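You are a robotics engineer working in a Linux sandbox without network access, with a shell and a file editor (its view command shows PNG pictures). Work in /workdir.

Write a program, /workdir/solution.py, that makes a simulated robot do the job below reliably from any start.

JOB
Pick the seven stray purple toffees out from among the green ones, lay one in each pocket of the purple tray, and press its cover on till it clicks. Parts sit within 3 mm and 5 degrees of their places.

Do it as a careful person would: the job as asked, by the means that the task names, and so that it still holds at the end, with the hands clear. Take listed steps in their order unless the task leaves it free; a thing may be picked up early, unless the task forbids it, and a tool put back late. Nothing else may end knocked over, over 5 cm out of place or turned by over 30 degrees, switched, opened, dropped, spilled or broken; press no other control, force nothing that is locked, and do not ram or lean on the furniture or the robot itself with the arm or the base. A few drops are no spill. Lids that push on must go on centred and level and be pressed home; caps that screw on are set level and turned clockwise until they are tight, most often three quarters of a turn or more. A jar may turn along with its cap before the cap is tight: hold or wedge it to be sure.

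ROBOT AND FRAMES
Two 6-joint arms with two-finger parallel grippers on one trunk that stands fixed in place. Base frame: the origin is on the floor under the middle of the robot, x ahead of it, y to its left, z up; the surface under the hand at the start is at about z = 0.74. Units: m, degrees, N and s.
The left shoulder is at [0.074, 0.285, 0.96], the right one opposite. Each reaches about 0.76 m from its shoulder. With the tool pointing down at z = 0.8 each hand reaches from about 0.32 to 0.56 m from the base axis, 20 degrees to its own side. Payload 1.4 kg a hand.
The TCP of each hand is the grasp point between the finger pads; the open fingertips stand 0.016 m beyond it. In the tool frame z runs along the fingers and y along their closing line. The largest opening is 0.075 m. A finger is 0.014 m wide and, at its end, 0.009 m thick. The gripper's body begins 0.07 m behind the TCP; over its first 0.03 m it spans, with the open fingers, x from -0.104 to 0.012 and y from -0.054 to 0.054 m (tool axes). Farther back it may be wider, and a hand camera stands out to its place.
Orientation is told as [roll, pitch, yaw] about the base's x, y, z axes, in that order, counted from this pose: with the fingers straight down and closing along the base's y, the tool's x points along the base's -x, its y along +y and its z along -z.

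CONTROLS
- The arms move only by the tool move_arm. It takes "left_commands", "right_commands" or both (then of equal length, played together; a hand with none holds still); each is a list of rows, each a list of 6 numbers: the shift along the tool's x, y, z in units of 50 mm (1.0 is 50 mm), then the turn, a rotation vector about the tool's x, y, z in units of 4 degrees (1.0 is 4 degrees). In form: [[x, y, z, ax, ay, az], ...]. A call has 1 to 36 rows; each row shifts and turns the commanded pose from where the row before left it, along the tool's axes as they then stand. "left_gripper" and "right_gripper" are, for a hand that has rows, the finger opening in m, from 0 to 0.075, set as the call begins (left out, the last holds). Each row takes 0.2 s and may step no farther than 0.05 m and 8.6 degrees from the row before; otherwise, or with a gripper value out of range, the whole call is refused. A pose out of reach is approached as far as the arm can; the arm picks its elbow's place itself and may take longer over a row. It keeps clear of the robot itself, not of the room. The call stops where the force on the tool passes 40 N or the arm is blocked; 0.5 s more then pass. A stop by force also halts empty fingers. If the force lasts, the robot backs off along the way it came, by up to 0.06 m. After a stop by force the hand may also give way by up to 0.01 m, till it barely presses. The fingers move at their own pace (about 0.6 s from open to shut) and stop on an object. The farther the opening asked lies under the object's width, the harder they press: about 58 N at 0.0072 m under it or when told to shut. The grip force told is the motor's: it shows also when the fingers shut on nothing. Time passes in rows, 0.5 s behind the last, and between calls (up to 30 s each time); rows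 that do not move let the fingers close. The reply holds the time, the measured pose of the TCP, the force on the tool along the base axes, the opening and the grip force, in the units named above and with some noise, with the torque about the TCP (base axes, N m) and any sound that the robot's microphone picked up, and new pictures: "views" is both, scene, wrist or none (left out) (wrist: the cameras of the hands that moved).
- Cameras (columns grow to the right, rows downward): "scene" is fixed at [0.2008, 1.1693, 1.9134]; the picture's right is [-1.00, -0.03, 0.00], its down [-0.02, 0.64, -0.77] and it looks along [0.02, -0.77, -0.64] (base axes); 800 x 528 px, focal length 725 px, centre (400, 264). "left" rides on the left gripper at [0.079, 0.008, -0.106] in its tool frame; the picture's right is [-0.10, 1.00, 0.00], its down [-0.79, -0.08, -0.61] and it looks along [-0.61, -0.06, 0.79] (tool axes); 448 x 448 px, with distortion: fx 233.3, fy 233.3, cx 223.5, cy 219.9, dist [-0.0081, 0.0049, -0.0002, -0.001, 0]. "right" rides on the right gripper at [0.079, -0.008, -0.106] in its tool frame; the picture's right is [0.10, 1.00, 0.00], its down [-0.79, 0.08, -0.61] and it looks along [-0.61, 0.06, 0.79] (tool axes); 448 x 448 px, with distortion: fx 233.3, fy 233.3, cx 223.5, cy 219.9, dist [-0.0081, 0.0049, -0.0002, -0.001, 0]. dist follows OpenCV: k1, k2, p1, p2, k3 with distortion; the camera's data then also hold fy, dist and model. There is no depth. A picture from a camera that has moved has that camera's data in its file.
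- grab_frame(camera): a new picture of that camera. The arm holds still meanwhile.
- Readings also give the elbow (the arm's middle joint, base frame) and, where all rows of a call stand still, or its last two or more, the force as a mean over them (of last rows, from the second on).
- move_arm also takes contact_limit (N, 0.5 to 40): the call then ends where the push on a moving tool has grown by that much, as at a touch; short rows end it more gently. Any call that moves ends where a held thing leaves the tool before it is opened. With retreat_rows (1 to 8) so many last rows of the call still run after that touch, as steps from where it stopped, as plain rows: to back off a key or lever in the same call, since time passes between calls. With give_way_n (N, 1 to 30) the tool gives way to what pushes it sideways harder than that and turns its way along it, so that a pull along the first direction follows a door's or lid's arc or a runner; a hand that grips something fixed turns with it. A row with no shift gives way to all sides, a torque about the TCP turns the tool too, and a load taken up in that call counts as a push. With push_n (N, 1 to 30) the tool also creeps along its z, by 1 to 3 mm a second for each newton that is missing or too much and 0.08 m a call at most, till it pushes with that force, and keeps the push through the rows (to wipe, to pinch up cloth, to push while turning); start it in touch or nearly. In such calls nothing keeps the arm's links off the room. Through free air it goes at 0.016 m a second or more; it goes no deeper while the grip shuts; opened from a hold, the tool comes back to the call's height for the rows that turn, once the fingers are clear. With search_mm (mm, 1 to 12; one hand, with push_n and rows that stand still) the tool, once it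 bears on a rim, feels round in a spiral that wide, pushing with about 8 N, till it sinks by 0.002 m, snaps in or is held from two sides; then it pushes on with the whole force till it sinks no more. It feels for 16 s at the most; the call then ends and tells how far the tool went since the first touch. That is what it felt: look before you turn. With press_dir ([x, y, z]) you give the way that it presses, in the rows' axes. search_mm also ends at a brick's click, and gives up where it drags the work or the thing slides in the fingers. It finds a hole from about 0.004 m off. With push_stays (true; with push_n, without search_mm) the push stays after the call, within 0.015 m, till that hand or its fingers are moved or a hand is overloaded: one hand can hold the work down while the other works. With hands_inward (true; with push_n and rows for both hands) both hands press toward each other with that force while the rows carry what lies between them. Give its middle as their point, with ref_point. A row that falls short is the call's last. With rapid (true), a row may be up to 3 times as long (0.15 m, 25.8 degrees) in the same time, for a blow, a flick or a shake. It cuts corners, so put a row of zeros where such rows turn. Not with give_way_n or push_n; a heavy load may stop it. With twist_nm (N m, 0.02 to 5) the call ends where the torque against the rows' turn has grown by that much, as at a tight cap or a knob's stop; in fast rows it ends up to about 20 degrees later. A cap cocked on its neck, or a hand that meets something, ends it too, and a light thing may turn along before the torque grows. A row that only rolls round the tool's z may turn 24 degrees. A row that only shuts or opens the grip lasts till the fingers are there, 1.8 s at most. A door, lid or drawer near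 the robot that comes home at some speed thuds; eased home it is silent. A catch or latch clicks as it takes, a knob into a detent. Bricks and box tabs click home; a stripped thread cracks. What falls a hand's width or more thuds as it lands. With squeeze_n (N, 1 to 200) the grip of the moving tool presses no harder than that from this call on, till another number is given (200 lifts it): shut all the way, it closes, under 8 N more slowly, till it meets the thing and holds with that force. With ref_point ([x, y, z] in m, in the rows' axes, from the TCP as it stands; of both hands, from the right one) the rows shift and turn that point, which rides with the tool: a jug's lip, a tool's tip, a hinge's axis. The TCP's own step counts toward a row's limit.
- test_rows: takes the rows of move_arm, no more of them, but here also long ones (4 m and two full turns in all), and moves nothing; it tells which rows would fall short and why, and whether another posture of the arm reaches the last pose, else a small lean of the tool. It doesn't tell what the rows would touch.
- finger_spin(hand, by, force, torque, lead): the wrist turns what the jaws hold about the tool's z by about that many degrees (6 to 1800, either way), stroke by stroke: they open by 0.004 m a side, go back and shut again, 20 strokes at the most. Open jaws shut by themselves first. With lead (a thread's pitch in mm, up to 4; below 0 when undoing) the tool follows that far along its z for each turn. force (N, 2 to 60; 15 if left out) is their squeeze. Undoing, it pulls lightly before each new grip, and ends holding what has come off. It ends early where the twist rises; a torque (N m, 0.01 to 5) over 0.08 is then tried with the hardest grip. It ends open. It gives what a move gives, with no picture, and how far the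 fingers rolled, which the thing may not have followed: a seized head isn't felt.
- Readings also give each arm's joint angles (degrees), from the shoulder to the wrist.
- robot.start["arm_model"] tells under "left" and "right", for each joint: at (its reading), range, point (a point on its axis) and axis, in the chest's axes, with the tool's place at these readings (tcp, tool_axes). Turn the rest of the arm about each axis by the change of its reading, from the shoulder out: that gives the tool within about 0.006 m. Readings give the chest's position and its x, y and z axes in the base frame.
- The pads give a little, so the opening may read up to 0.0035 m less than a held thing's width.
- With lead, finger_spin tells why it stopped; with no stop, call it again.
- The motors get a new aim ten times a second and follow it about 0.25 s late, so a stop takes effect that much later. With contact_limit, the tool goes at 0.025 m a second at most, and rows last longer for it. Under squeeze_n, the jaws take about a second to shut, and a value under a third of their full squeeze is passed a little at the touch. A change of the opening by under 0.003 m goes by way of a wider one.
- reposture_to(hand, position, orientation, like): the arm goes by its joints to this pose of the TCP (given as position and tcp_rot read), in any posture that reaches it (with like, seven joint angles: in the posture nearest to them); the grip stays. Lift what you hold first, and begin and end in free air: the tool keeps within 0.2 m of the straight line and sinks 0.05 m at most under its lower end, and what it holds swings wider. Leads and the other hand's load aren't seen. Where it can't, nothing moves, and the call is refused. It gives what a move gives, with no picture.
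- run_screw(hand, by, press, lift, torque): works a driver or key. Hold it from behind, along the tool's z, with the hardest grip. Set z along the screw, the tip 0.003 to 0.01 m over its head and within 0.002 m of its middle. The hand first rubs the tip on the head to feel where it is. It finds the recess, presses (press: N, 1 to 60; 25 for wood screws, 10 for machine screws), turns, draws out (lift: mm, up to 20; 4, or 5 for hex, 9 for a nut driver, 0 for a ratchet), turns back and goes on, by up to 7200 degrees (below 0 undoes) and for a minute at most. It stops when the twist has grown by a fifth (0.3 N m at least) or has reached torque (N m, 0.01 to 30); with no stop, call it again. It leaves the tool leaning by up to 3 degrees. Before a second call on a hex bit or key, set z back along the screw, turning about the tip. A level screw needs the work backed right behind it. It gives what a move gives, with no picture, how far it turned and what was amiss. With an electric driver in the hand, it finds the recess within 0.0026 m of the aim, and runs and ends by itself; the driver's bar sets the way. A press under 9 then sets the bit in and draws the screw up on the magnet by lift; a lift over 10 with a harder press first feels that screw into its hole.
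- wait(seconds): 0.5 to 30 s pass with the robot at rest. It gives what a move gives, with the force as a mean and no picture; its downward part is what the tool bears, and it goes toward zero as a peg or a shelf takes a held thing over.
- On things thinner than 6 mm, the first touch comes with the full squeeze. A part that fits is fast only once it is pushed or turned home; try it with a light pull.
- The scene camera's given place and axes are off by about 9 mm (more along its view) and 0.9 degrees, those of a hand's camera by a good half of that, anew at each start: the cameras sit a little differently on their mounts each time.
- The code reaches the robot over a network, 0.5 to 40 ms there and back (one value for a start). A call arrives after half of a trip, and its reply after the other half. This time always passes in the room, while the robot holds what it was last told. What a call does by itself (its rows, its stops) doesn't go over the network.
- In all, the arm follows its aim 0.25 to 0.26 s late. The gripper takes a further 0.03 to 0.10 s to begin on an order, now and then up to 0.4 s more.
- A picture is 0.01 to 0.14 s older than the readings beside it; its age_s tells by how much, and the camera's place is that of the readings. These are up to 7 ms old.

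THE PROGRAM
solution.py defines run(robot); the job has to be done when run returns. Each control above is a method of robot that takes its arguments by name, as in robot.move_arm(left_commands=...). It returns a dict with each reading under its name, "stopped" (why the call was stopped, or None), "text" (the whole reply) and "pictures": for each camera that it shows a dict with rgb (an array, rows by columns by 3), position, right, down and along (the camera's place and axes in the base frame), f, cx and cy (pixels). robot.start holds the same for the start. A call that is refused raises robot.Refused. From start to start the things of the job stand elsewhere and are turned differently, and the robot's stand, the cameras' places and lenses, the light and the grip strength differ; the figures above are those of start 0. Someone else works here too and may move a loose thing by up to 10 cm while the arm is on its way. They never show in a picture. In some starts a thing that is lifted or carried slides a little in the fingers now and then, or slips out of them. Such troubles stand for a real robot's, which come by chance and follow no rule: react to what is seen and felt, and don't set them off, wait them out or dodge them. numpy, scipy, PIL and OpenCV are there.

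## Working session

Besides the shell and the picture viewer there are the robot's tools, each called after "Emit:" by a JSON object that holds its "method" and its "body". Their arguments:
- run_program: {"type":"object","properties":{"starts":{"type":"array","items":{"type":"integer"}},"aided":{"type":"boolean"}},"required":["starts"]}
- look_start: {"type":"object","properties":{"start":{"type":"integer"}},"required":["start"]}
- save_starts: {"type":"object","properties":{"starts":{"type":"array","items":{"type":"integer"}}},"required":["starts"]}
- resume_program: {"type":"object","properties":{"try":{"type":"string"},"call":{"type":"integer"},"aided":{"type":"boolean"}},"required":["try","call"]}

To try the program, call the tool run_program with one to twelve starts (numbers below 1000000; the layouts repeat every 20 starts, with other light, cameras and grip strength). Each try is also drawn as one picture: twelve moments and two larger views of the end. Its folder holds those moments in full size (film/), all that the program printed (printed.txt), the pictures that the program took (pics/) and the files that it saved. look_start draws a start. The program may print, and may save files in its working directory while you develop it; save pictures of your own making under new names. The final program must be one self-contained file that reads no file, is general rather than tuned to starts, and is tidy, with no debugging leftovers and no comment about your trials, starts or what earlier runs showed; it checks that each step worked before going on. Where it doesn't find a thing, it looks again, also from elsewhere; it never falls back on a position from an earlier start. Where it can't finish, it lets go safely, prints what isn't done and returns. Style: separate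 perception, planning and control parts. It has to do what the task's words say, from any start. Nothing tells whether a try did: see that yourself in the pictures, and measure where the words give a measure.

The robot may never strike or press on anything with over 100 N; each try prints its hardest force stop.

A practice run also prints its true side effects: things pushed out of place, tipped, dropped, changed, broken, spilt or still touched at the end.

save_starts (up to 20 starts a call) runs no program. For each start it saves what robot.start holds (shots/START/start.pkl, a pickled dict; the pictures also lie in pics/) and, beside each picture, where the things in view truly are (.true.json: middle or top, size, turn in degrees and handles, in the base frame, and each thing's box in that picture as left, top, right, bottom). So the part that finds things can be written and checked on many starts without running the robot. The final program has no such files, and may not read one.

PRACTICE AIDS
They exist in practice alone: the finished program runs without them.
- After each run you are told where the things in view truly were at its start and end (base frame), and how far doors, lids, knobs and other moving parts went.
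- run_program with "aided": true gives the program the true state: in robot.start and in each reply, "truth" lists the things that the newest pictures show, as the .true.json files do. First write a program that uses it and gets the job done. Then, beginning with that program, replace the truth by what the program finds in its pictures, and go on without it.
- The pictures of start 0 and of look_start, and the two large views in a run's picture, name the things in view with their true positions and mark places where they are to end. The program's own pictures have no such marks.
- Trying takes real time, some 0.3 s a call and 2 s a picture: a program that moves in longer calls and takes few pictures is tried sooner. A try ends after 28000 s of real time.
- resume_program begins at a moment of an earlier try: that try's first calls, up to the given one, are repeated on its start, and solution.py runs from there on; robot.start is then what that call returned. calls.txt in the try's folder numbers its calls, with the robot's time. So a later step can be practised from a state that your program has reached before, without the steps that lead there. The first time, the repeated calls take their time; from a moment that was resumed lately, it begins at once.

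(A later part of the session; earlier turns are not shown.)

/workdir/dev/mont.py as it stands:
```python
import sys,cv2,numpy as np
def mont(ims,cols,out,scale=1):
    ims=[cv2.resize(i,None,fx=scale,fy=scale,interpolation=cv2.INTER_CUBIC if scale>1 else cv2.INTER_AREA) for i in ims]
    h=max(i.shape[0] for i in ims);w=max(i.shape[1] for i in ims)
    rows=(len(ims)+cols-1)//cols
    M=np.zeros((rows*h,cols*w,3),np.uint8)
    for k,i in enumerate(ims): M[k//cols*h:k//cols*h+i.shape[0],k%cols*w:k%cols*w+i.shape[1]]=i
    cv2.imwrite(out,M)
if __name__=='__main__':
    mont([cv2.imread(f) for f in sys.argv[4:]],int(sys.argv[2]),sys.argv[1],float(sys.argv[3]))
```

Emit:
{"method": "run_program", "body": {"starts": [2,15,7]}}

```text
start 2: the program ran to its end; ended at 280 s after 233 calls; force stops 2, the hardest at 44 N; side effects: none; picture: runs/024_start2/film.png
truly, at the start (base frame, m): tasting tray middle [0.268, -0.294, 0.747], turned -89.0 degrees; purple toffee middle [0.244, 0.125, 0.752], turned 176.0 degrees; purple toffee middle [0.25, -0.022, 0.752], turned 172.0 degrees; purple toffee middle [0.335, 0.171, 0.752], turned -7.0 degrees; purple toffee middle [0.327, 0.072, 0.752], turned 138.0 degrees; purple toffee middle [0.341, -0.066, 0.752], turned -79.0 degrees; purple toffee middle [0.405, 0.131, 0.752], turned 13.0 degrees; purple toffee middle [0.429, 0.02, 0.752], turned -173.0 degrees; tray cover middle [0.507, -0.297, 0.765], turned 129.0 degrees; stand post middle [0.293, 0.375, 0.795], turned -90.0 degrees; lollipop sign middle [0.385, 0.34, 0.807], turned -90.0 degrees; stand post middle [0.293, 0.305, 0.795], turned -90.0 degrees; parts holder middle [0.338, 0.34, 0.75], turned -90.0 degrees; stand base middle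 [0.318, 0.565, 0.753], turned -90.0 degrees; green toffee middle [0.255, 0.181, 0.752], turned -85.0 degrees; stand shelf middle [0.193, 0.565, 0.749], turned -90.0 degrees
truly, at the end (base frame, m): tasting tray middle [0.268, -0.294, 0.747], turned -89.0 degrees; purple toffee middle [0.244, 0.125, 0.752], turned 176.0 degrees; purple toffee middle [0.227, 0.0, 0.752], turned -175.0 degrees; purple toffee middle [0.335, 0.172, 0.752], turned -7.0 degrees; purple toffee middle [0.302, 0.09, 0.756], turned 143.0 degrees; purple toffee middle [0.341, -0.066, 0.752], turned -79.0 degrees; purple toffee middle [0.405, 0.131, 0.752], turned 13.0 degrees; purple toffee middle [0.433, 0.02, 0.752], turned -180.0 degrees; tray cover middle [0.359, 0.003, 0.796], turned -128.0 degrees; stand post middle [0.293, 0.375, 0.795], turned -90.0 degrees; green toffee middle [0.342, -0.021, 0.752], turned -95.0 degrees; green toffee middle [0.402, 0.001, 0.755], turned -2.0 degrees; green toffee middle [0.431, -0.038, 0.752], turned 103.0 degrees; green toffee middle [0.428, -0.077, 0.752], turned -90.0 degrees; lollipop sign middle [0.385, 0.34, 0.807], turned -90.0 degrees; stand post middle [0.293, 0.305, 0.795], turned -90.0 degrees
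cover [ 0.50847816 -0.2962506   0.73813675] 0.44839383351244905 True
cover [ 0.55677164 -0.29853431  0.73831904] 0.49667380464451566 True
cover [ 0.57899366 -0.29689908  0.73859505] 0.5189029218638096 True
cover [ 0.57746049 -0.29640596  0.73875433] 0.5173729715542851 True
Trying again: the cover didn't click
Trying again: the load has shifted
Trying again: the load has shifted
Trying again: the cover has moved
Trying again: the cover is not to be seen
False

start 15: the program ran to its end; ended at 141 s after 100 calls; force stops 0; side effects: none; picture: runs/024_start15/film.png
truly, at the start (base frame, m): tasting tray middle [0.287, -0.291, 0.747], turned -88.0 degrees; purple toffee middle [0.254, 0.125, 0.752], turned 176.0 degrees; purple toffee middle [0.258, -0.022, 0.752], turned 172.0 degrees; purple toffee middle [0.345, 0.171, 0.752], turned -7.0 degrees; purple toffee middle [0.336, 0.072, 0.752], turned 138.0 degrees; purple toffee middle [0.349, -0.066, 0.752], turned -79.0 degrees; purple toffee middle [0.415, 0.131, 0.752], turned 13.0 degrees; purple toffee middle [0.438, 0.019, 0.752], turned -173.0 degrees; tray cover middle [0.551, -0.258, 0.765], turned -154.0 degrees; green toffee middle [0.275, 0.026, 0.752], turned -102.0 degrees; green toffee middle [0.258, 0.075, 0.752], turned 81.0 degrees; green toffee middle [0.349, -0.013, 0.752], turned -83.0 degrees; green toffee middle [0.358, 0.024, 0.752], turned 97.0 degrees; low sweet bin middle [0.347, 0.051, 0.765], turned -86.0 degrees; green toffee middle [0.27, -0.084, 0.752], turned 103.0 degrees; green toffee middle [0.329, 0.123, 0.752], turned -92.0 degrees
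truly, at the end (base frame, m): tasting tray middle [0.287, -0.291, 0.747], turned -88.0 degrees; purple toffee middle [0.254, 0.125, 0.752], turned 176.0 degrees; purple toffee middle [0.258, -0.022, 0.752], turned 172.0 degrees; purple toffee middle [0.345, 0.171, 0.752], turned -7.0 degrees; purple toffee middle [0.336, 0.072, 0.752], turned 138.0 degrees; purple toffee middle [0.349, -0.066, 0.752], turned -79.0 degrees; purple toffee middle [0.415, 0.131, 0.752], turned 13.0 degrees; purple toffee middle [0.438, 0.019, 0.752], turned -173.0 degrees; tray cover middle [0.576, -0.255, 0.765], turned -154.0 degrees; stand post middle [0.293, 0.305, 0.795], turned -90.0 degrees; lollipop sign middle [0.385, 0.34, 0.807], turned -90.0 degrees; green toffee middle [0.436, -0.078, 0.752], turned -90.0 degrees; parts holder middle [0.338, 0.34, 0.75], turned -90.0 degrees; green toffee middle [0.439, -0.038, 0.752], turned 102.0 degrees; green toffee middle [0.265, 0.181, 0.752], turned -85.0 degrees; green toffee middle [0.349, -0.013, 0.752], turned -83.0 degrees
cover [ 0.54509199 -0.25699458  0.73412248] 0.48699456092722115 True
cover [ 0.57039961 -0.25172855  0.73379211] 0.5126771883579844 True
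cover [ 0.57061928 -0.25198294  0.73376687] 0.512872000772741 True
cover [ 0.57028375 -0.25149173  0.73355311] 0.5125841988595685 True
Trying again: the cover has moved
Trying again: the cover has moved
Trying again: the cover has moved
False

start 7: the program ran to its end; ended at 174 s after 145 calls; force stops 0; side effects: none; picture: runs/024_start7/film.png
truly, at the start (base frame, m): tasting tray middle [0.335, -0.53, 0.747], turned -64.0 degrees; purple toffee middle [0.24, -0.134, 0.752], turned 172.0 degrees; purple toffee middle [0.235, -0.281, 0.752], turned 168.0 degrees; purple toffee middle [0.334, -0.094, 0.752], turned -11.0 degrees; purple toffee middle [0.319, -0.193, 0.752], turned 134.0 degrees; purple toffee middle [0.322, -0.331, 0.752], turned -83.0 degrees; purple toffee middle [0.401, -0.139, 0.752], turned 9.0 degrees; purple toffee middle [0.417, -0.252, 0.752], turned -177.0 degrees; tray cover middle [0.602, -0.401, 0.765], turned -100.0 degrees; stand post middle [0.343, 0.055, 0.795], turned -90.0 degrees; green toffee middle [0.255, -0.079, 0.752], turned -89.0 degrees; green toffee middle [0.315, -0.141, 0.752], turned -96.0 degrees; green toffee middle [0.242, -0.344, 0.752], turned 99.0 degrees; stand post middle [0.343, 0.125, 0.795], turned -90.0 degrees; green toffee middle [0.408, -0.349, 0.752], turned -94.0 degrees; green toffee middle [0.241, -0.185, 0.752], turned 77.0 degrees
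truly, at the end (base frame, m): tasting tray middle [0.336, -0.53, 0.747], turned -64.0 degrees; purple toffee middle [0.24, -0.134, 0.752], turned 172.0 degrees; purple toffee middle [0.235, -0.281, 0.752], turned 168.0 degrees; purple toffee middle [0.334, -0.094, 0.752], turned -11.0 degrees; purple toffee middle [0.319, -0.193, 0.752], turned 134.0 degrees; purple toffee middle [0.322, -0.331, 0.752], turned -83.0 degrees; purple toffee middle [0.401, -0.139, 0.752], turned 9.0 degrees; purple toffee middle [0.417, -0.252, 0.752], turned -177.0 degrees; tray cover middle [0.336, -0.53, 0.771], turned -63.0 degrees; green toffee middle [0.408, -0.349, 0.752], turned -94.0 degrees; stand shelf middle [0.243, 0.315, 0.749], turned -90.0 degrees; green toffee middle [0.242, -0.344, 0.752], turned 99.0 degrees; stand base middle [0.368, 0.315, 0.753], turned -90.0 degrees; green toffee middle [0.413, -0.309, 0.752], turned 98.0 degrees; green toffee middle [0.326, -0.278, 0.752], turned -87.0 degrees; green toffee middle [0.338, -0.242, 0.752], turned 93.0 degrees
cover [ 0.59919804 -0.40517558  0.73867661] 0.5491637184467264 True
cover [ 0.63715665 -0.4132847   0.73878908] 0.5879731237921259 True
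cover [ 0.6618679  -0.42832799  0.74167575] 0.6152010492624961 False
True
```

```bash
cd /workdir; n=$(grep -n 'take_cover' runs/024_start2/trace.txt | head -1 | cut -d: -f1); sed -n "$n,\$p" runs/024_start2/trace.txt | grep -v 'level match' | cut -c1-260 | head -150
```

```text
96 113.5 persist>take_cover>reach_cover>locate_cover>look_at>swing r [0.5175, -0.3025, 0.9113] [-1.3, -5.7, 0.2] F[1.2, 1.0, 0.0] w0.0042 g0.0  
   # cover [ 577.53 -295.92  738.89] [1.15 1.27] 126.01 0.8
98 116.9 persist>take_cover>swing r [0.5771, -0.2953, 0.8359] [4.0, -8.5, -54.3] F[0.3, -0.2, 1.0] w0.0662 g0.0  
   # cover [ 584.34 -298.32  737.22] [-0.78  0.5 ] 125.89 0.54
   # steer [  7.04  -1.52 -18.73  -1.91  -0.31  -0.26]
100 118.9 persist>take_cover>steer>nudge r [0.5845, -0.2981, 0.8129] [2.9, -9.6, -54.4] F[-4.8, 0.0, -1.0] w0.0662 g0.1  
101 119.6 persist>take_cover>steer>nudge r [0.5846, -0.2981, 0.813] [2.9, -9.7, -54.4] F[-4.3, 0.2, -1.3] w0.0662 g0.1  
   # cover [ 589.18 -301.35  731.6 ] [-2.66  0.15] 124.43 0.54
   # steer [ 4.12 -0.19 -1.53 -2.21 -0.89 -1.6 ]
103 121.2 persist>take_cover>steer>nudge r [0.5892, -0.2984, 0.8136] [2.3, -12.2, -55.9] F[-2.5, 0.5, -0.8] w0.0662 g0.0  
   # cover [ 590.04 -300.05  733.07] [-2.15 -0.15] 124.28 0.54
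   # steer [ 0.13  0.99 -0.64  0.83 -0.27 -0.34]
105 123.3 persist>take_cover>nudge r [0.586, -0.2984, 0.7915] [2.5, -11.4, -56.3] F[2.5, 0.0, 2.4] w0.0661 g0.0  
106 124.0 persist>take_cover>nudge r [0.586, -0.2984, 0.7915] [2.5, -11.4, -56.3] F[1.6, 0.1, 3.3] w0.0661 g0.0  
   # cover [ 587.58 -303.24  730.03] [-2.93  0.22] 124.19 0.5
   # steer [ 1.17 -1.55 -9.61 -0.69 -0.2  -0.03]
108 125.8 persist>take_cover>steer>nudge r [0.586, -0.2983, 0.7907] [2.2, -11.8, -56.0] F[-4.9, -1.9, 4.8] w0.066 g0.0  
   # cover [ 587.4  -303.45  729.01] [-3.1   0.27] 124.19 0.5
   # steer [ 1.03 -1.72 -9.84 -0.39 -0.17 -0.32]
110 127.5 persist>take_cover>steer>nudge r [0.5864, -0.2991, 0.7898] [2.4, -12.0, -55.9] F[2.2, -0.4, 9.0] w0.066 g0.1  
   # cover [ 587.85 -304.46  728.11] [-3.25  0.26] 124.17 0.5
   # steer [ 1.08 -1.8  -9.85 -0.5   0.1  -0.48]
112 130.7 persist>take_cover>grip r [0.5886, -0.2983, 0.7897] [3.0, -12.2, -56.1] F[-3.7, 0.3, 7.2] w0.0515 g39.9  
   # cover [ 587.2  -304.77  728.79] [-2.91  0.15] 124.48 0.46
114 132.9 persist>take_cover>rise r [0.5904, -0.2985, 0.8329] [2.8, -12.4, -56.5] F[-11.8, 0.6, -1.9] w0.0515 g39.7  
115 133.6 persist>take_cover>rise r [0.5915, -0.2986, 0.8343] [3.0, -12.6, -56.6] F[-3.1, -0.6, -1.6] w0.0515 g39.8  
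116 134.3 persist>take_cover>rise r [0.5915, -0.2986, 0.8343] [3.0, -12.6, -56.6] F[-3.9, -0.5, -1.7] w0.0515 g39.6  
   # cover held 0.42 [-0.22 -0.29 -0.28 -0.49 -0.02  0.36] 0.45
118 140.4 persist>press_cover_on>swing r [0.2581, -0.299, 0.8625] [-3.8, -5.2, 88.4] F[-0.7, -0.1, -2.0] w0.0515 g40.3  
   # cover held 0.43 [-0.19 -0.    0.03  0.19  0.28 -0.15] 0.44
120 143.6 persist>press_cover_on>go r [0.2632, -0.2971, 0.838] [-3.5, -6.3, 88.3] F[-0.1, 1.3, -1.4] w0.0515 g39.2  
   # cover held 0.43 [-4.77  2.69 -4.89  2.56  1.38 -0.56] 0.45
   # steer [  0.7   -0.35 -12.69  -0.35  -0.28  -0.11]
122 147.2 persist>press_cover_on>steer>nudge r [0.2646, -0.2979, 0.8248] [-3.4, -6.2, 88.3] F[0.7, 0.3, -1.2] w0.0515 g39.9  
   # cover held 0.39 [-2.78  3.21 -2.88  3.59  0.49  0.06] 0.46
   # steer [-0.88  0.34  0.83 -0.33 -0.34 -0.04]
   # cover held 0.39 [-2.78  3.21 -2.88  3.59  0.49  0.06] 0.46
   # steer [-0.87  0.35 -4.17 -0.34 -0.34 -0.04]
124 149.5 persist>press_cover_on>steer>nudge r [0.2627, -0.2979, 0.8199] [-3.6, -6.1, 88.3] F[0.3, 0.5, -1.0] w0.0515 g39.6  
   # cover held 0.35 [-2.78  3.01 -2.79  3.76  0.57  0.09] 0.45
   # steer [ 1.37  1.11  0.58 -0.33  0.01  0.31]
126 151.5 persist>press_cover_on>steer>nudge r [0.2625, -0.297, 0.8197] [-3.5, -6.0, 88.4] F[-0.6, -1.2, -1.0] w0.0515 g40.3  
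   # cover held 0.35 [-2.97  4.07 -2.26  2.46  1.64 -0.66] 0.45
   # steer [ 1.53  0.48  0.86 -0.25  0.02  0.32]
128 153.2 persist>press_cover_on>steer>nudge r [0.2642, -0.2968, 0.8201] [-3.7, -6.0, 88.7] F[-1.2, -0.6, -2.1] w0.0515 g40.0  
   # cover held 0.36 [-2.71  3.02 -2.67  3.7   0.7   0.01] 0.45
   # steer [-0.12  0.23  0.44 -0.26  0.2  -0.09]
   # cover held 0.36 [-2.71  3.02 -2.67  3.7   0.7   0.01] 0.45
   # steer [-0.14  0.22  0.44 -0.26  0.19 -0.09]
130 156.1 persist>press_cover_on>nudge r [0.2649, -0.2959, 0.8132] [-3.5, -5.5, 88.7] F[0.5, 0.2, -0.9] w0.0515 g39.7  
   # cover held 0.4 [ 0.21 -0.18  1.13  0.52  0.92  0.2 ] 0.49
   # off [-0.42  1.23  4.16 -0.4   1.23  4.3  -0.42  1.21  3.76 -0.4   1.21  3.91]
132 158.0 persist>press_cover_on>nudge r [0.2686, -0.2957, 0.8111] [-4.3, -5.6, 88.8] F[-0.1, -0.9, 1.6] w0.0515 g40.0  
   # cover held 0.37 [ 0.22 -0.06  1.25  0.75  1.06  0.14] 0.48
   # off [-0.54  4.85  0.55 -1.7   4.83  2.65 -0.55  6.23  1.06 -1.71  6.22  3.15]
134 159.8 persist>press_cover_on>nudge r [0.2704, -0.2952, 0.8083] [-4.7, -5.7, 88.8] F[-1.3, -0.3, 1.0] w0.0515 g39.6  
   # cover held 0.4 [-1.56 -0.38  0.17  0.29  2.61 -0.12] 0.48
   # off [-0.58  7.03 -2.27 -1.94  7.01  0.13 -0.59  8.64 -1.18 -1.95  8.62  1.21]
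136 161.7 persist>press_cover_on>nudge r [0.2714, -0.295, 0.806] [-5.0, -5.7, 88.9] F[-1.6, 0.5, 6.5] w0.0515 g38.8  
   # cover held 0.37 [-1.69 -0.32  0.77  0.51  3.49  0.34] 0.48
   # off [ 0.01  7.38 -2.72 -1.48  7.35 -0.21  0.    9.15 -1.76 -1.49  9.12  0.74]
138 163.6 persist>press_cover_on>nudge r [0.2712, -0.2945, 0.8055] [-5.0, -5.7, 88.9] F[-2.2, 0.3, 12.8] w0.0515 g39.4  
   # cover held 0.37 [-2.73 -0.52 -0.27  0.02  3.75 -0.19] 0.48
   # off [ 0.21  7.36 -2.31 -1.23  7.34 -0.12  0.2   9.06 -1.21 -1.24  9.04  0.99]
140 165.5 persist>press_cover_on>nudge r [0.2712, -0.2946, 0.805] [-4.9, -5.7, 88.9] F[-2.9, -0.3, 17.1] w0.0515 g39.5  
   # cover held 0.37 [-1.86 -0.29  0.63  0.54  3.56  0.17] 0.48
   # off [ 0.32  7.4  -1.97 -1.32  7.39 -0.43  0.31  9.35 -0.86 -1.33  9.34  0.69]
142 167.5 persist>press_cover_on>nudge r [0.2711, -0.2951, 0.8041] [-4.9, -5.6, 88.8] F[-4.8, 0.9, 23.9] w0.0515 g40.0  
   # cover held 0.33 [-1.8  -0.28  0.8   0.63  3.66  0.27] 0.5
   # off [-1.01  6.75  3.95 -3.62  6.7   6.87 -1.37 10.06 -7.51 -3.98 10.02 -4.58]
144 169.2 persist>press_cover_on>nudge r [0.2699, -0.2956, 0.8018] [-4.3, -5.3, 88.7] F[-5.7, 0.3, 27.4] w0.0512 g39.2  
   # cover held 0.47 [ 0.82  0.58  1.2   0.84 -0.08  0.1 ] 0.48
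   # off [-0.68  7.14  4.52 -3.22  7.12  5.76 -1.   10.25 -6.32 -3.54 10.23 -5.08]
146 171.1 persist>press_cover_on>nudge r [0.27, -0.2958, 0.8012] [-4.3, -5.1, 88.6] F[-6.7, 0.6, 32.6] w0.0512 g39.3  
   # cover held 0.45 [0.6  0.29 1.15 0.5  0.17 0.45] 0.48
   # off [-0.32  7.11  4.55 -2.93  7.08  5.64 -0.62 10.3  -5.86 -3.24 10.27 -4.77]
147 172.5 persist>press_cover_on>nudge r [0.2694, -0.2954, 0.8068] [-4.0, -5.2, 88.6] F[-1.0, -0.4, 5.3] w0.0512 g39.7 stopped in row 1 (right hand): the force on the tool passed its limit at 44 N (the readings are from after the stop); the commanded pose is n
148 173.2 persist>press_cover_on>nudge r [0.2707, -0.2948, 0.806] [-4.3, -5.3, 88.6] F[-0.3, -0.3, 4.0] w0.0512 g39.1  
149 173.9 persist>press_cover_on>nudge r [0.2708, -0.2948, 0.806] [-4.3, -5.3, 88.6] F[-0.8, -0.5, 4.4] w0.0512 g38.9  
150 174.7 persist>press_cover_on>rise r [0.271, -0.2944, 0.8052] [-4.4, -5.3, 88.7] F[-3.0, 0.3, 11.9] w0.0512 g40.2  
152 176.3 persist>rise r [0.2659, -0.2962, 0.8252] [-3.4, -5.2, 88.5] F[0.1, 0.4, -4.6] w0.0512 g38.8  
156 181.6 persist>locate_tray>look_at>swing r [0.3114, -0.2933, 0.912] [-0.7, 8.9, 1.8] F[-0.6, 0.2, -2.4] w0.0512 g39.4  
158 186.3 persist>press_cover_on>swing r [0.2604, -0.2916, 0.8479] [-3.1, -1.3, 87.7] F[1.1, 0.3, -2.2] w0.0516 g40.2  
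   # cover held 0.2 [ 1.4   0.46  0.78 -0.02 -2.16 -3.32] 0.32
159 187.5 persist>rise r [0.2607, -0.2917, 0.8418] [-3.5, -1.4, 87.7] F[-0.5, 0.7, -0.9] w0.0516 g40.7  
162 192.1 persist>locate_tray>look_at>swing r [0.3112, -0.2924, 0.9122] [-1.8, 9.0, 2.1] F[-0.9, -0.1, -2.2] w0.0516 g40.4  
164 197.1 persist>press_cover_on>swing r [0.2604, -0.2925, 0.8473] [-3.2, -1.0, 87.7] F[0.2, -1.1, -1.2] w0.0516 g40.4  
   # cover held 0.2 [ 1.69  0.54 -0.18 -0.08 -3.72 -3.11] 0.32
165 198.2 persist>recover>rise r [0.261, -0.2925, 0.8469] [-3.3, -1.1, 87.7] F[-0.9, -0.4, -2.3] w0.0516 g40.0  
167 203.2 persist>recover>swing r [0.5935, -0.2971, 0.8497] [4.0, -12.8, -56.0] F[-11.0, 1.1, 0.2] w0.0516 g40.6  
173 207.7 persist>recover>set_down>go r [0.5774, -0.2973, 0.7943] [-0.1, -10.4, -55.3] F[9.6, 0.5, 1.4] w0.0516 g40.5  
178 211.6 persist>recover>set_down>nudge r [0.5888, -0.2982, 0.8034] [3.4, -12.7, -56.2] F[-9.3, 0.9, 2.1] w0.0514 g39.4  
180 213.7 persist>recover>set_down>release>grip r [0.5895, -0.2981, 0.8012] [3.7, -12.6, -56.2] F[-2.1, 1.1, 2.9] w0.0573 g0.1  
182 215.7 persist>recover>set_down>release>rise r [0.6022, -0.2996, 0.8668] [6.4, -14.5, -56.9] F[0.5, 0.8, -1.3] w0.0573 g0.0  
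185 218.2 persist>recover>set_down>release>rise r [0.5983, -0.2994, 0.8269] [4.2, -13.2, -56.4] F[9.0, -0.4, -0.5] w0.0573 g0.1 stopped in row 1 (right hand): the force on the tool passed its limit at 40 N (the readings are from after the stop); the commanded 
189 223.2 persist>take_cover>reach_cover>locate_cover>look_at>swing r [0.5258, -0.3037, 0.8721] [-2.6, -6.3, 0.2] F[5.5, 0.1, 1.5] w0.0039 g0.1  
   # cover [ 580.67 -290.45  745.89] [2.3  0.85] 124.21 0.73
191 226.8 persist>take_cover>swing r [0.5852, -0.2903, 0.802] [4.4, -14.5, -56.2] F[-2.2, 0.6, 0.1] w0.0664 g0.0  
   # cover [ 581.44 -289.02  748.66] [ 1.17 -0.81] 123.63 0.49
   # steer [-5.59  2.03 21.38 -0.99 -0.67 -1.11]
193 228.8 persist>take_cover>steer>nudge r [0.5818, -0.2905, 0.8186] [4.4, -15.7, -57.4] F[1.0, 0.0, -0.7] w0.0664 g0.1  
   # cover [ 581.77 -286.51  749.66] [ 1.27 -0.8 ] 123.85 0.5
   # steer [-1.86  4.65  5.78  0.2  -0.04  0.24]
195 230.4 persist>take_cover>steer>nudge r [0.5794, -0.2859, 0.8237] [4.5, -15.7, -57.3] F[2.4, 0.3, 0.4] w0.0664 g0.0  
   # cover [ 581.6  -286.39  749.4 ] [ 1.22 -0.71] 123.82 0.5
   # steer [0.44 0.22 0.42 0.14 0.12 0.1 ]
197 232.5 persist>take_cover>nudge r [0.583, -0.2848, 0.8057] [5.3, -16.2, -57.5] F[-0.3, -0.4, 1.0] w0.0664 g0.1  
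   # cover [ 580.78 -285.88  749.15] [ 1.25 -0.89] 123.93 0.47
   # steer [-4.12 -0.4  -9.83  0.18  0.85  0.21]
199 234.2 persist>take_cover>steer>nudge r [0.5781, -0.286, 0.7934] [4.3, -15.6, -57.3] F[-2.3, -0.3, -0.1] w0.0664 g0.0  
200 234.9 persist>take_cover>steer>nudge r [0.5781, -0.286, 0.7934] [4.4, -15.6, -57.3] F[-2.3, -0.7, -0.5] w0.0664 g0.0  
   # cover [ 579.86 -287.17  748.93] [ 1.27 -0.93] 123.88 0.45
201 235.8 persist>recover>rise r [0.5756, -0.2861, 0.7975] [3.7, -15.3, -57.2] F[-1.3, -0.2, -0.3] w0.0664 g0.0  
205 240.3 persist>take_cover>reach_cover>locate_cover>look_at>swing r [0.5244, -0.3025, 0.8627] [-2.5, -5.7, 0.3] F[-1.7, -0.6, -3.1] w0.0521 g39.4  
206 241.0 persist>take_cover>reach_cover>locate_cover>look_at>swing r [0.5244, -0.3025, 0.8627] [-2.5, -5.7, 0.3] F[-1.1, 0.0, -2.7] w0.0521 g39.7  
   # cover [ 582.98 -324.45  746.6 ] [-0.54 -1.74] 106.49 0.11
   # cover [ 581.9  -280.37  760.26] [-8.13 -0.99] 73.55 0.25
208 244.3 persist>take_cover>reach_cover>locate_cover>look_at>swing r [0.5044, -0.4008, 0.8595] [8.2, -13.7, -12.9] F[7.0, 13.2, -1.3] w0.0517 g36.3  
209 245.0 persist>take_cover>reach_cover>locate_cover>look_at>swing r [0.5044, -0.4008, 0.8595] [8.2, -13.6, -12.9] F[5.1, 13.5, -1.1] w0.0517 g36.1  
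   # cover [ 582.59 -416.73  746.27] [2.38 0.12] 77.1 0.22
   # cover [ 593.43 -371.87  737.83] [ 0.82 -1.61] 63.98 0.1
211 248.3 persist>take_cover>reach_cover>locate_cover>look_at>swing r [0.5749, -0.3302, 0.8568] [-2.4, -24.8, -1.9] F[1.2, 0.9, -1.9] w0.0517 g36.8  
212 249.1 persist>take_cover>reach_cover>locate_cover>look_at>swing r [0.5749, -0.3302, 0.8568] [-2.4, -24.8, -1.9] F[1.5, 0.0, -2.4] w0.0517 g36.4  
   # cover [ 694.56 -373.6   735.31] [-2.2 -0.7] 80.06 0.25
   # cover [ 692.47 -285.08  738.26] [5.71 3.36] 100.48 0.26
214 252.0 persist>take_cover>reach_cover>locate_cover>look_at>swing r [0.4041, -0.3042, 0.8623] [-2.5, -5.9, 0.3] F[1.3, 0.2, -1.8] w0.0517 g36.2  
   # cover [ 330.47 -219.38  743.07] [-0.93 -4.26] 86.57 0.19
   # cover [ 342.28 -352.33  730.98] [-0.34 -2.66] 177.97 0.19
   # cover [ 472.91 -270.77  735.69] [2.51 3.38] 77.15 0.11
   # cover [ 480.02 -331.61  730.76] [2.55 1.66] 93.37 0.26
216 255.5 persist>take_cover>reach_cover>locate_cover>look_at>swing r [0.501, -0.1316, 0.8614] [-2.8, -15.5, 22.1] F[-1.8, -1.1, -2.1] w0.0517 g36.1  
217 256.2 persist>take_cover>reach_cover>locate_cover>look_at>swing r [0.501, -0.1315, 0.8615] [-2.8, -15.5, 22.1] F[-1.4, -0.7, -1.4] w0.0517 g36.3  
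   # cover [569.79 -93.62 739.28] [-0.66 -1.36] 21.38 0.14
218 260.3 persist>take_cover>reach_cover>locate_cover>look_at>swing r [0.5577, -0.3912, 0.8552] [10.3, -19.7, -9.7] F[-2.6, 3.0, -1.2] w0.0515 g36.7 stopped in row 14 (right hand): the arm was blocked (forearm on something outside); the commanded pose is now t
219 261.1 persist>take_cover>reach_cover>locate_cover>look_at>swing r [0.5583, -0.3949, 0.8549] [8.8, -19.9, -9.7] F[-1.9, 1.3, -1.8] w0.0515 g37.4  
220 261.8 persist>take_cover>reach_cover>locate_cover>look_at>swing r [0.5583, -0.3949, 0.8548] [8.8, -19.9, -9.7] F[-1.1, 1.6, -1.1] w0.0515 g37.0  
   # cover [ 642.54 -421.96  736.9 ] [-1.39  4.09] 68.33 0.21
   # cover [ 662.51 -357.11  740.32] [-0.28  7.52] 76.06 0.14
222 265.3 persist>take_cover>reach_cover>locate_cover>look_at>swing r [0.3001, -0.3557, 0.8944] [-3.4, -5.5, -14.0] F[-0.3, -0.8, -1.4] w0.0515 g37.2  
   # cover [ 311.01 -376.78  730.69] [2.58 2.66] 90.7 0.14
   # cover [ 309.34 -228.59  746.06] [1.78 1.84] 88.88 0.2
   # cover [ 389.61 -333.29  752.49] [ 4.36 -0.19] 82.14 0.18
   # cover [ 388.08 -420.29  736.35] [-2.86  1.33] 73.94 0.17
223 267.5 persist>take_cover>reach_cover>locate_cover>look_at>swing r [0.3235, -0.3748, 0.9052] [7.3, 2.4, -22.2] F[-0.4, 1.2, -1.4] w0.0518 g37.3 stopped in row 5 (right hand): the arm was blocked (forearm on something outside); the commanded pose is now the 
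224 268.2 persist>take_cover>reach_cover>locate_cover>look_at>swing r [0.3246, -0.3777, 0.9044] [6.5, 1.9, -22.2] F[-1.0, 1.7, -1.1] w0.0518 g37.7  
225 268.9 persist>take_cover>reach_cover>locate_cover>look_at>swing r [0.3246, -0.3777, 0.9044] [6.5, 1.9, -22.2] F[0.1, 1.4, -1.4] w0.0518 g37.5  
   # cover [ 336.14 -312.22  746.79] [ 0.74 -2.97] -3.4 0.17
   # cover [ 299.27 -370.35  743.09] [ 1.27 -0.07] 87.35 0.22
   # cover [ 423.11 -351.27  732.51] [1.04 1.22] 55.27 0.13
   # cover [ 388.4  -419.07  743.37] [7.28 3.18] 69.22 0.17
```

View /workdir/runs/024_start2/film.png

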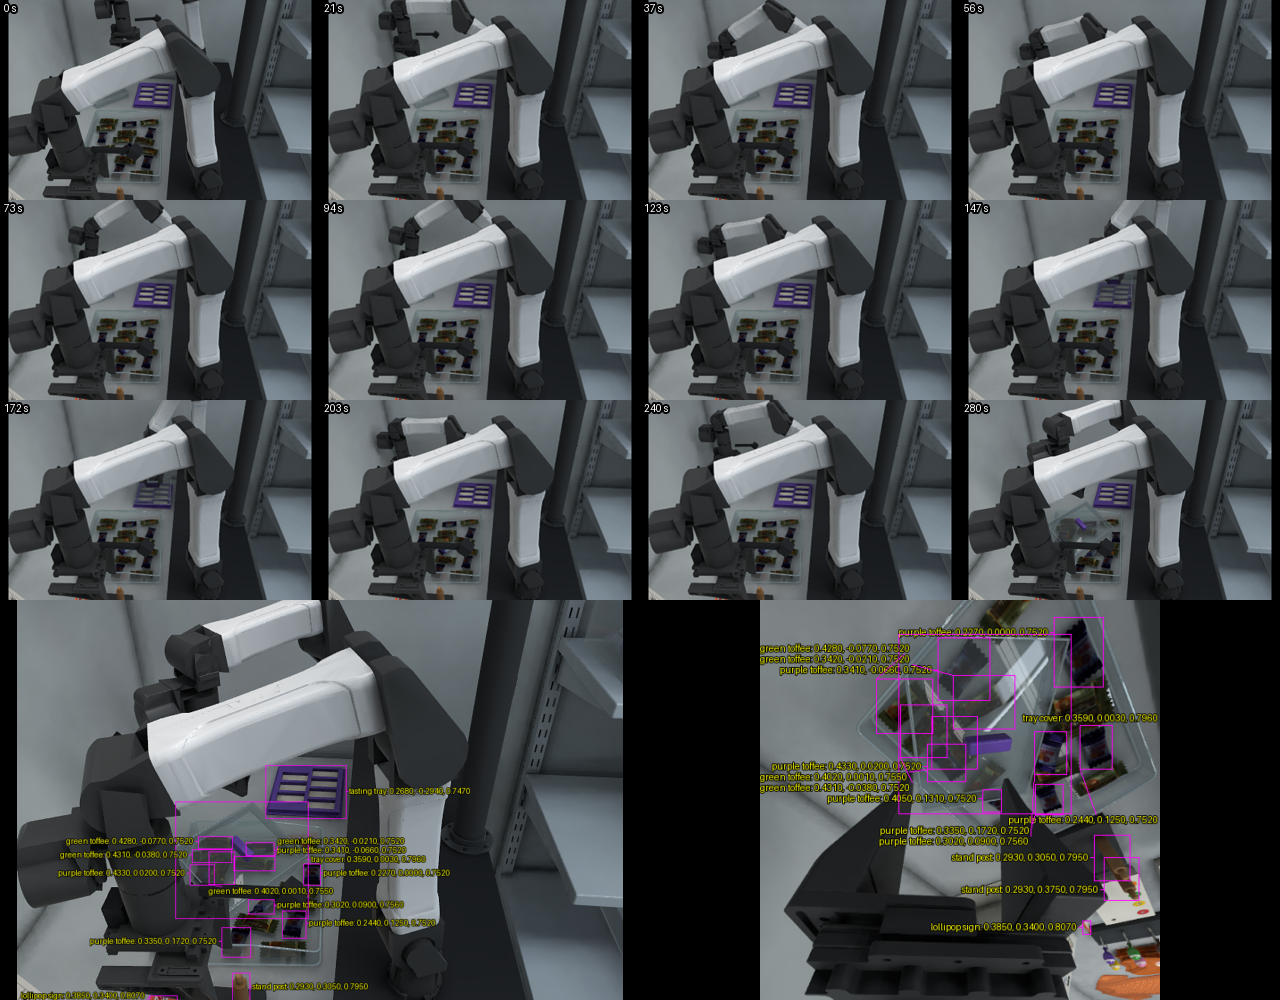

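```bash
cd /workdir; n=$(grep -n 'take_cover' runs/024_start15/trace.txt | head -1 | cut -d: -f1); sed -n "$n,\$p" runs/024_start15/trace.txt | grep -v 'level match' | cut -c1-220 | head -60; echo; grep -l 'take_cover.*w0.066' runs/0*/trace.txt; grep -h 'take_cover>grip' runs/02[0-4]*/trace.txt | cut -c1-150
```

```text
89 113.4 persist>take_cover>reach_cover>locate_cover>look_at>swing r [0.4939, -0.2998, 0.9068] [-0.2, -9.2, 0.2] F[1.3, -0.8, 0.0] w0.0045 g0.0  
   # cover [ 570.48 -251.2   733.99] [-0.58  0.18] 32.69 0.74
91 118.8 persist>take_cover>swing r [0.5694, -0.2485, 0.8282] [0.6, 8.0, 122.4] F[-2.4, 0.1, 1.6] w0.0337 g0.0  
   # cover [ 575.55 -249.51  731.67] [5.06 3.88] 33.14 0.31
93 123.9 persist>take_cover>reach_cover>locate_cover>look_at>swing r [0.4923, -0.2993, 0.904] [0.1, -8.9, 0.1] F[0.3, 0.6, -0.5] w0.003 g0.0  
   # cover [ 570.54 -250.81  734.17] [-0.53  0.26] 32.68 0.73
95 129.3 persist>take_cover>swing r [0.5684, -0.2491, 0.8266] [0.8, 7.8, 122.6] F[0.2, -0.5, 0.7] w0.0342 g0.0  
96 130.1 persist>take_cover>swing r [0.5684, -0.2491, 0.8266] [0.8, 7.8, 122.6] F[0.4, -0.3, 0.0] w0.0342 g0.1  
   # cover [ 577.57 -248.65  734.27] [1.52 2.56] 32.88 0.41
98 135.1 persist>take_cover>reach_cover>locate_cover>look_at>swing r [0.4929, -0.3006, 0.9041] [0.0, -9.2, 0.3] F[2.0, 0.8, 0.3] w0.0042 g0.1  
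   # cover [ 570.64 -251.    733.98] [-0.55  0.18] 32.66 0.74
100 140.5 persist>take_cover>swing r [0.5707, -0.2493, 0.8268] [0.6, 7.9, 122.5] F[-0.4, 0.5, 0.3] w0.0341 g0.1  
   # cover [ 574.26 -248.58  730.68] [4.29 1.19] 30.57 0.3

runs/024_start2/trace.txt
512 627.6 persist>take_cover>grip r [0.4869, -0.2724, 0.7886] [2.7, 10.4, 11.3] F[1.7, 0.0, 0.1] w0.0156 g36.6  
517 638.5 persist>take_cover>grip r [0.5999, -0.4009, 0.7901] [0.5, -18.3, -13.5] F[2.5, -1.4, 0.4] w0.0153 g42.6  
556 708.4 persist>take_cover>grip r [0.4642, -0.2618, 0.7905] [1.5, 8.0, 7.2] F[0.5, -0.3, 0.1] w0.0153 g36.3  
789 984.0 persist>take_cover>grip r [0.5294, -0.2813, 0.7896] [3.0, 8.9, 99.7] F[1.8, 0.2, 0.4] w0.0152 g43.8  
290 361.4 persist>take_cover>grip r [0.496, -0.5572, 0.787] [3.4, -16.6, 18.7] F[0.6, 0.8, 1.0] w0.0151 g50.4  
579 808.8 persist>take_cover>grip r [0.5068, -0.282, 0.7925] [1.8, 8.1, 49.1] F[1.4, 0.8, 0.8] w0.0153 g43.4  
452 531.1 persist>take_cover>grip r [0.5153, -0.2932, 0.7897] [-0.5, 8.4, -46.5] F[-0.9, 0.0, 0.2] w0.0153 g38.2  
551 698.6 persist>take_cover>grip r [0.5565, -0.2942, 0.788] [0.6, -3.3, -30.5] F[1.1, 0.5, 0.0] w0.0154 g43.9  
472 570.2 persist>take_cover>grip r [0.5066, -0.2807, 0.7932] [1.7, 12.4, -111.9] F[-1.6, 0.7, 0.6] w0.0155 g42.9  
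785 1053.6 persist>take_cover>grip r [0.5608, -0.2493, 0.7909] [-2.7, -10.3, 36.7] F[2.6, -0.4, 0.2] w0.0153 g37.1  
389 479.9 persist>take_cover>grip r [0.5367, -0.2688, 0.7869] [-1.4, 9.1, -106.9] F[0.6, -0.1, 0.8] w0.0153 g46.6  
476 608.1 persist>take_cover>grip r [0.5123, -0.2871, 0.7868] [1.8, 8.8, 118.4] F[-1.8, 0.2, -0.6] w0.0152 g45.2  
702 887.5 persist>take_cover>grip r [0.5032, -0.2832, 0.7893] [0.5, 7.7, 30.9] F[2.2, 0.1, -0.1] w0.0153 g41.7  
559 781.0 persist>take_cover>grip r [0.5771, -0.2656, 0.7855] [-1.1, 6.1, -95.0] F[-2.4, -0.3, -0.2] w0.0154 g37.9  
579 790.0 persist>take_cover>grip r [0.5029, -0.2548, 0.7908] [0.5, 9.3, -98.5] F[1.4, 0.5, 0.5] w0.0153 g42.3  
621 851.5 persist>take_cover>grip r [0.5082, -0.294, 0.7866] [-3.5, 4.3, 36.8] F[-1.0, -0.3, 0.4] w0.0156 g37.7  
423 597.9 persist>take_cover>grip r [0.5118, -0.3633, 0.7873] [4.2, 1.9, 34.5] F[-0.9, 0.2, 0.1] w0.0152 g37.9  
599 801.3 persist>take_cover>grip r [0.5007, -0.2994, 0.7884] [-0.4, 9.7, -54.8] F[4.1, 0.0, 0.4] w0.0155 g43.0  
539 730.6 persist>take_cover>grip r [0.4638, -0.3373, 0.791] [3.8, 8.7, -96.6] F[-1.3, -0.2, 2.1] w0.0151 g49.7  
397 547.3 persist>take_cover>grip r [0.6007, -0.4022, 0.7901] [0.7, -19.1, -13.4] F[3.7, 0.1, 1.3] w0.0149 g43.0  
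447 615.1 persist>take_cover>grip r [0.5299, -0.2774, 0.7896] [4.5, 8.5, 100.6] F[0.9, 0.1, 1.6] w0.0151 g41.5  
515 696.6 persist>take_cover>grip r [0.5081, -0.2829, 0.7874] [2.4, 7.2, 48.2] F[0.0, 0.7, 0.0] w0.0154 g43.9  
543 732.0 persist>take_cover>grip r [0.5553, -0.249, 0.7888] [1.9, 7.6, 123.1] F[-0.7, -0.2, 0.2] w0.0157 g38.4  
563 774.1 persist>take_cover>grip r [0.4443, -0.3104, 0.7888] [-0.4, 5.9, -10.0] F[0.6, 0.3, 0.2] w0.0153 g37.9  
734 1035.5 persist>take_cover>grip r [0.4599, -0.304, 0.7906] [-0.6, 10.8, -30.1] F[-0.7, 0.4, 0.1] w0.0153 g44.7  
749 1052.4 persist>take_cover>grip r [0.4589, -0.3081, 0.7923] [-0.7, 11.1, -30.5] F[-0.1, -0.2, 0.5] w0.0152 g44.7  
112 130.7 persist>take_cover>grip r [0.5886, -0.2983, 0.7897] [3.0, -12.2, -56.1] F[-3.7, 0.3, 7.2] w0.0515 g39.9  
106 128.8 persist>take_cover>grip r [0.6463, -0.421, 0.7976] [0.9, -30.5, -3.0] F[-0.2, 0.1, -0.1] w0.0153 g43.8  
```

```bash
cd /workdir; grep -v 'level match' runs/024_start7/trace.txt | sed -n '/reach_cover/,$p' | cut -c1-200 | head -70; cat dev/show.py | head -30; cat dev/off.py
```

```text
51 64.3 persist>take_cover>reach_cover>locate_cover>look_at>swing r [0.5006, -0.2965, 0.9004] [-1.6, -10.0, 0.2] F[1.9, 0.2, 0.9] w0.0037 g0.1  
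   # cover [ 661.7  -428.34  741.66] [ 1.04 -0.41] 86.1 0.82
   # cover draw [-68.46  14.61]
52 66.6 persist>take_cover>reach_cover>swing r [0.6032, -0.4136, 0.8314] [-1.7, -30.1, -11.2] F[-4.1, 1.5, -0.3] w0.0117 g0.1  
54 68.1 persist>take_cover>reach_cover>slide>go r [0.6038, -0.4145, 0.8023] [-1.7, -30.2, -11.3] F[6.3, -1.3, 0.2] w0.0117 g0.0  
56 70.2 persist>take_cover>reach_cover>slide>nudge r [0.6051, -0.4168, 0.7904] [-1.3, -30.5, -11.5] F[-1.5, 1.0, 5.5] w0.0117 g0.4  
   # draw [-68.46  14.61   0.     0.     0.     0.  ] [0. 0. 0.]
58 74.3 persist>take_cover>reach_cover>slide>draw>nudge r [0.5329, -0.4019, 0.7796] [-1.2, -29.4, -11.4] F[4.3, -0.1, 0.5] w0.0117 g0.1  
   # draw [ 3.74 -0.39 11.3  -0.22 -1.08 -0.1 ] [ 3.74 -0.39 11.3 ]
60 76.2 persist>take_cover>reach_cover>slide>draw r [0.5316, -0.4013, 0.7748] [-1.4, -29.4, -11.0] F[-5.6, 1.2, 1.1] w0.0117 g0.1  
63 78.9 persist>take_cover>reach_cover>slide>rise r [0.5283, -0.4011, 0.8345] [-1.3, -28.5, -11.1] F[0.6, -1.1, -2.3] w0.0117 g0.2  
66 82.0 persist>take_cover>reach_cover>locate_cover>look_at>swing r [0.4992, -0.2958, 0.9057] [-1.3, -10.5, 0.3] F[-1.0, 0.1, -0.6] w0.0043 g0.1  
   # cover [ 655.73 -426.72  741.18] [ 0.94 -0.05] 86.24 0.84
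   # cover draw [-68.47  14.57]
67 84.4 persist>take_cover>reach_cover>swing r [0.5982, -0.4129, 0.8302] [-1.4, -20.2, -11.7] F[-7.2, 1.0, -0.8] w0.0122 g0.1  
69 85.8 persist>take_cover>reach_cover>slide>go r [0.5994, -0.4139, 0.8053] [-1.4, -20.4, -11.7] F[3.9, -1.0, 0.8] w0.0122 g0.0  
71 88.1 persist>take_cover>reach_cover>slide>nudge r [0.5997, -0.415, 0.7893] [-1.4, -20.6, -11.4] F[1.0, 0.1, 4.4] w0.0122 g0.3  
   # draw [-68.47  14.57   0.     0.     0.     0.  ] [0. 0. 0.]
73 92.1 persist>take_cover>reach_cover>slide>draw>nudge r [0.5288, -0.4008, 0.7754] [-1.4, -19.3, -11.4] F[3.1, 0.3, -1.0] w0.0122 g0.0  
   # draw [ 2.53  0.47 14.3  -0.37 -1.35 -0.03] [ 2.53  0.47 14.3 ]
75 94.0 persist>take_cover>reach_cover>slide>draw r [0.5275, -0.4013, 0.7671] [-1.4, -18.6, -11.5] F[-6.9, 1.7, 0.9] w0.0122 g0.0  
77 96.0 persist>take_cover>reach_cover>slide>rise r [0.5262, -0.4007, 0.8265] [-1.4, -17.9, -11.5] F[-1.0, 0.4, -0.5] w0.0122 g0.2  
80 99.0 persist>take_cover>reach_cover>locate_cover>look_at>swing r [0.4988, -0.2966, 0.8985] [-1.4, -9.4, 0.2] F[-1.4, -0.5, -0.7] w0.0042 g0.1  
   # cover [ 648.35 -425.67  740.91] [0.84 0.26] 86.45 0.84
   # cover draw [-68.45  14.63]
81 101.3 persist>take_cover>reach_cover>swing r [0.5911, -0.4142, 0.8297] [-1.6, -20.0, -11.7] F[-7.6, 1.7, -0.4] w0.0123 g0.0  
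83 102.7 persist>take_cover>reach_cover>slide>go r [0.5913, -0.4149, 0.8028] [-1.5, -20.2, -11.7] F[1.4, -0.1, 0.2] w0.0123 g0.0  
85 104.8 persist>take_cover>reach_cover>slide>nudge r [0.5928, -0.4143, 0.7894] [-1.4, -20.4, -11.6] F[1.1, -0.1, 2.2] w0.0123 g0.1  
   # draw [-68.45  14.63   0.     0.     0.     0.  ] [0. 0. 0.]
87 108.8 persist>take_cover>reach_cover>slide>draw>nudge r [0.5208, -0.4008, 0.7772] [-1.4, -19.4, -11.7] F[6.0, -1.0, -1.4] w0.0123 g0.0  
   # draw [ 3.45 -0.07 12.8  -0.22 -1.08  0.1 ] [ 3.45 -0.07 12.8 ]
90 111.4 persist>take_cover>reach_cover>slide>draw r [0.5205, -0.3989, 0.7712] [-1.5, -19.5, -11.6] F[-2.7, 0.0, 0.8] w0.0123 g0.0  
92 113.4 persist>take_cover>reach_cover>slide>rise r [0.5169, -0.3984, 0.8312] [-1.5, -18.5, -11.6] F[5.3, -0.7, -1.8] w0.0123 g0.0  
95 116.2 persist>take_cover>reach_cover>locate_cover>look_at>swing r [0.499, -0.2959, 0.901] [-1.5, -10.0, 0.4] F[-1.3, -0.4, -0.7] w0.0045 g0.0  
   # cover [ 642.3  -423.74  740.77] [0.65 0.52] 86.44 0.84
97 119.5 persist>take_cover>swing r [0.6377, -0.4241, 0.8306] [-1.1, -29.1, -3.3] F[1.2, 0.3, -0.4] w0.0336 g0.1  
98 120.2 persist>take_cover>swing r [0.6376, -0.4241, 0.8305] [-1.1, -29.1, -3.3] F[2.0, -0.4, 0.5] w0.0336 g0.0  
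   # cover [ 649.76 -419.11  742.65] [ 1.95 -0.41] 87.27 0.62
   # steer [ 6.82  3.58 -9.    1.56 -1.19  1.09]
100 122.1 persist>take_cover>steer>nudge r [0.6433, -0.4203, 0.8221] [0.5, -30.1, -2.9] F[1.9, -0.4, 0.1] w0.0336 g0.1  
101 122.8 persist>take_cover>steer>nudge r [0.6433, -0.4203, 0.8221] [0.5, -30.1, -2.9] F[1.9, -0.1, 0.3] w0.0336 g0.1  
   # cover [ 649.1  -419.06  742.83] [ 1.93 -0.28] 87.34 0.57
   # steer [ 0.57 -0.16 -0.4   0.21  0.02 -0.01]
103 124.9 persist>take_cover>nudge r [0.6439, -0.4204, 0.794] [1.0, -30.1, -3.1] F[-2.5, 0.7, 0.3] w0.0336 g0.1  
104 125.6 persist>take_cover>nudge r [0.644, -0.4204, 0.7943] [0.9, -30.1, -3.1] F[-0.1, 0.5, 0.3] w0.0336 g0.1  
   # cover [ 649.55 -419.62  742.99] [ 1.88 -0.44] 87.12 0.49
   # steer [ 0.19 -0.55 -0.46 -0.19 -0.11 -0.23]
106 128.8 persist>take_cover>grip r [0.6463, -0.421, 0.7976] [0.9, -30.5, -3.0] F[-0.2, 0.1, -0.1] w0.0153 g43.8  
   # cover [ 648.58 -418.55  742.82] [ 1.7  -0.18] 87.97 0.45
108 130.8 persist>take_cover>rise r [0.6418, -0.42, 0.8391] [1.2, -29.3, -3.1] F[-3.9, 0.5, -1.7] w0.0153 g44.0  
   # cover held 0.38 [ 0.49 -0.75 -0.54  0.54 -0.11  1.06] 0.43
110 134.9 persist>press_cover_on>swing r [0.3182, -0.5332, 0.8511] [1.0, -28.0, 22.8] F[1.3, -0.9, -1.9] w0.0153 g44.0  
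111 135.6 persist>press_cover_on>swing r [0.3182, -0.5332, 0.8511] [1.0, -28.0, 22.8] F[1.4, -0.8, -1.5] w0.0153 g43.6  
   # cover held 0.24 [-0.53 -2.08 -0.18 -0.93  0.33 -1.27] 0.41
113 138.8 persist>press_cover_on>go r [0.323, -0.5384, 0.8261] [0.9, -27.8, 23.6] F[-0.2, 1.4, -1.1] w0.0153 g43.6  
   # cover held 0.38 [-0.26 -1.01 -1.06 -0.02  0.64  0.12] 0.41
   # steer [ 5.12 -0.42 -8.67 -0.3  -0.72  0.66]
115 142.7 persist>press_cover_on>steer>nudge r [0.3278, -0.5398, 0.8178] [0.4, -28.2, 24.6] F[-1.5, 0.4, -1.6] w0.0153 g43.6  
   # cover held 0.4 [-0.09 -0.14 -0.12  0.15  0.01 -0.01] 0.43
   # steer [ 0.96  1.88 -0.68 -0.04 -0.19  0.01]
117 144.6 persist>press_cover_on>steer>nudge r [0.3287, -0.5391, 0.8182] [0.4, -28.3, 24.7] F[0.4, 0.2, -1.4] w0.0153 g43.7  
   # cover held 0.4 [-0.07 -0.08 -0.11  0.15  0.   -0.04] 0.41
   # steer [ 0.18  1.19 -0.66 -0.02 -0.17 -0.16]
   # cover held 0.4 [-0.07 -0.08 -0.11  0.15  0.   -0.04] 0.41
   # steer [ 0.18  1.18 -5.65 -0.02 -0.18 -0.16]
119 146.8 persist>press_cover_on>steer>nudge r [0.3291, -0.5378, 0.8121] [-0.2, -28.6, 25.0] F[-0.2, 0.4, -1.1] w0.0153 g44.1  
   # cover held 0.42 [-0.08  0.09 -0.23  0.49  0.04 -0.13] 0.47
   # steer [-0.31 -0.21  0.39  0.32  0.32 -0.17]
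   # cover held 0.42 [-0.08  0.09 -0.23  0.49  0.04 -0.13] 0.47
   # steer [-0.31 -0.21  0.39  0.32  0.32 -0.17]
import sys,pickle,cv2,numpy as np
from mont import mont
run=sys.argv[1];ids=[int(a) for a in sys.argv[2].split(',')];cols=int(sys.argv[3]);sc=float(sys.argv[4])
box=[int(a) for a in sys.argv[5].split(',')] if len(sys.argv)>5 else [0,0,448,448]
L=pickle.load(open(f'/workdir/runs/{run}/log.pkl','rb'));ims=[]
for i in ids:
    for c,p in L[i][2].get('pictures',{}).items():
        im=((p['rgb'][box[1]:box[3],box[0]:box[2],::-1]/255.)**.7*255).astype('uint8');im=cv2.resize(im,None,fx=sc,fy=sc,interpolation=cv2.INTER_CUBIC if sc>1 else cv2.INTER_AREA)
        cv2.putText(im,str(i),(3,16),0,.6,(0,255,255),2);ims.append(im)
mont(ims,cols,'/workdir/tmp/a.png')
import sys,pickle; sys.path.insert(0,'/workdir/dev')
from sol import *
from mont import mont
np.set_printoptions(suppress=True,linewidth=200,precision=2)
def load(run): return pickle.load(open(f'/workdir/runs/{run}/log.pkl','rb'))
class FakeRobot:
    def __init__(s,L): s.start=L[0][2]
def hand_at(L,i,side='right',h=None):
    h=h or Hand(FakeRobot(L),side); h.reply=L[i][2]; r=h.reading()
    h.eye.take(h.reply['pictures'][side],r,h.arm.bearing(r[:3,3])); return h
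import sol,re
def mount_of(L,side):
    h=Hand(FakeRobot(L),side);ms=[]
    for i,(n,k,r,who) in enumerate(L):
        if "calibrate" in who and side+"_commands" in k and r.get("pictures"):
            hand_at(L,i,side,h);m=find_fingertips(h.eye.view,h.eye.mount,h.read('width'))
            if m is not None: ms.append(m)
    if ms: h.eye.mount=moved(ms[-2],gap(ms[-2],ms[-1])/2)
    return h
def trace_of(run):
    out={};cur=0
    for l in open(f'/workdir/runs/{run}/trace.txt'):
        if l[:1].isdigit(): cur=int(l.split()[0]);out[cur]=[]
        else: out.setdefault(cur,[]).append(l.strip()[2:])
    return out
def nums(s): return [float(x) for x in re.findall(r'-?\d+\.?\d*(?:e-?\d+)?',s)]
def error_at(L,T,i,side):
    for j in range(i,0,-1):
        if side+'_commands' in L[j][1]:
            for l in T.get(j,[])[::-1]:
                if l.startswith('level') and l.endswith('True'): return np.array(nums(l)[-3:])*[DEG,DEG,MM]
    return np.zeros(3)
```

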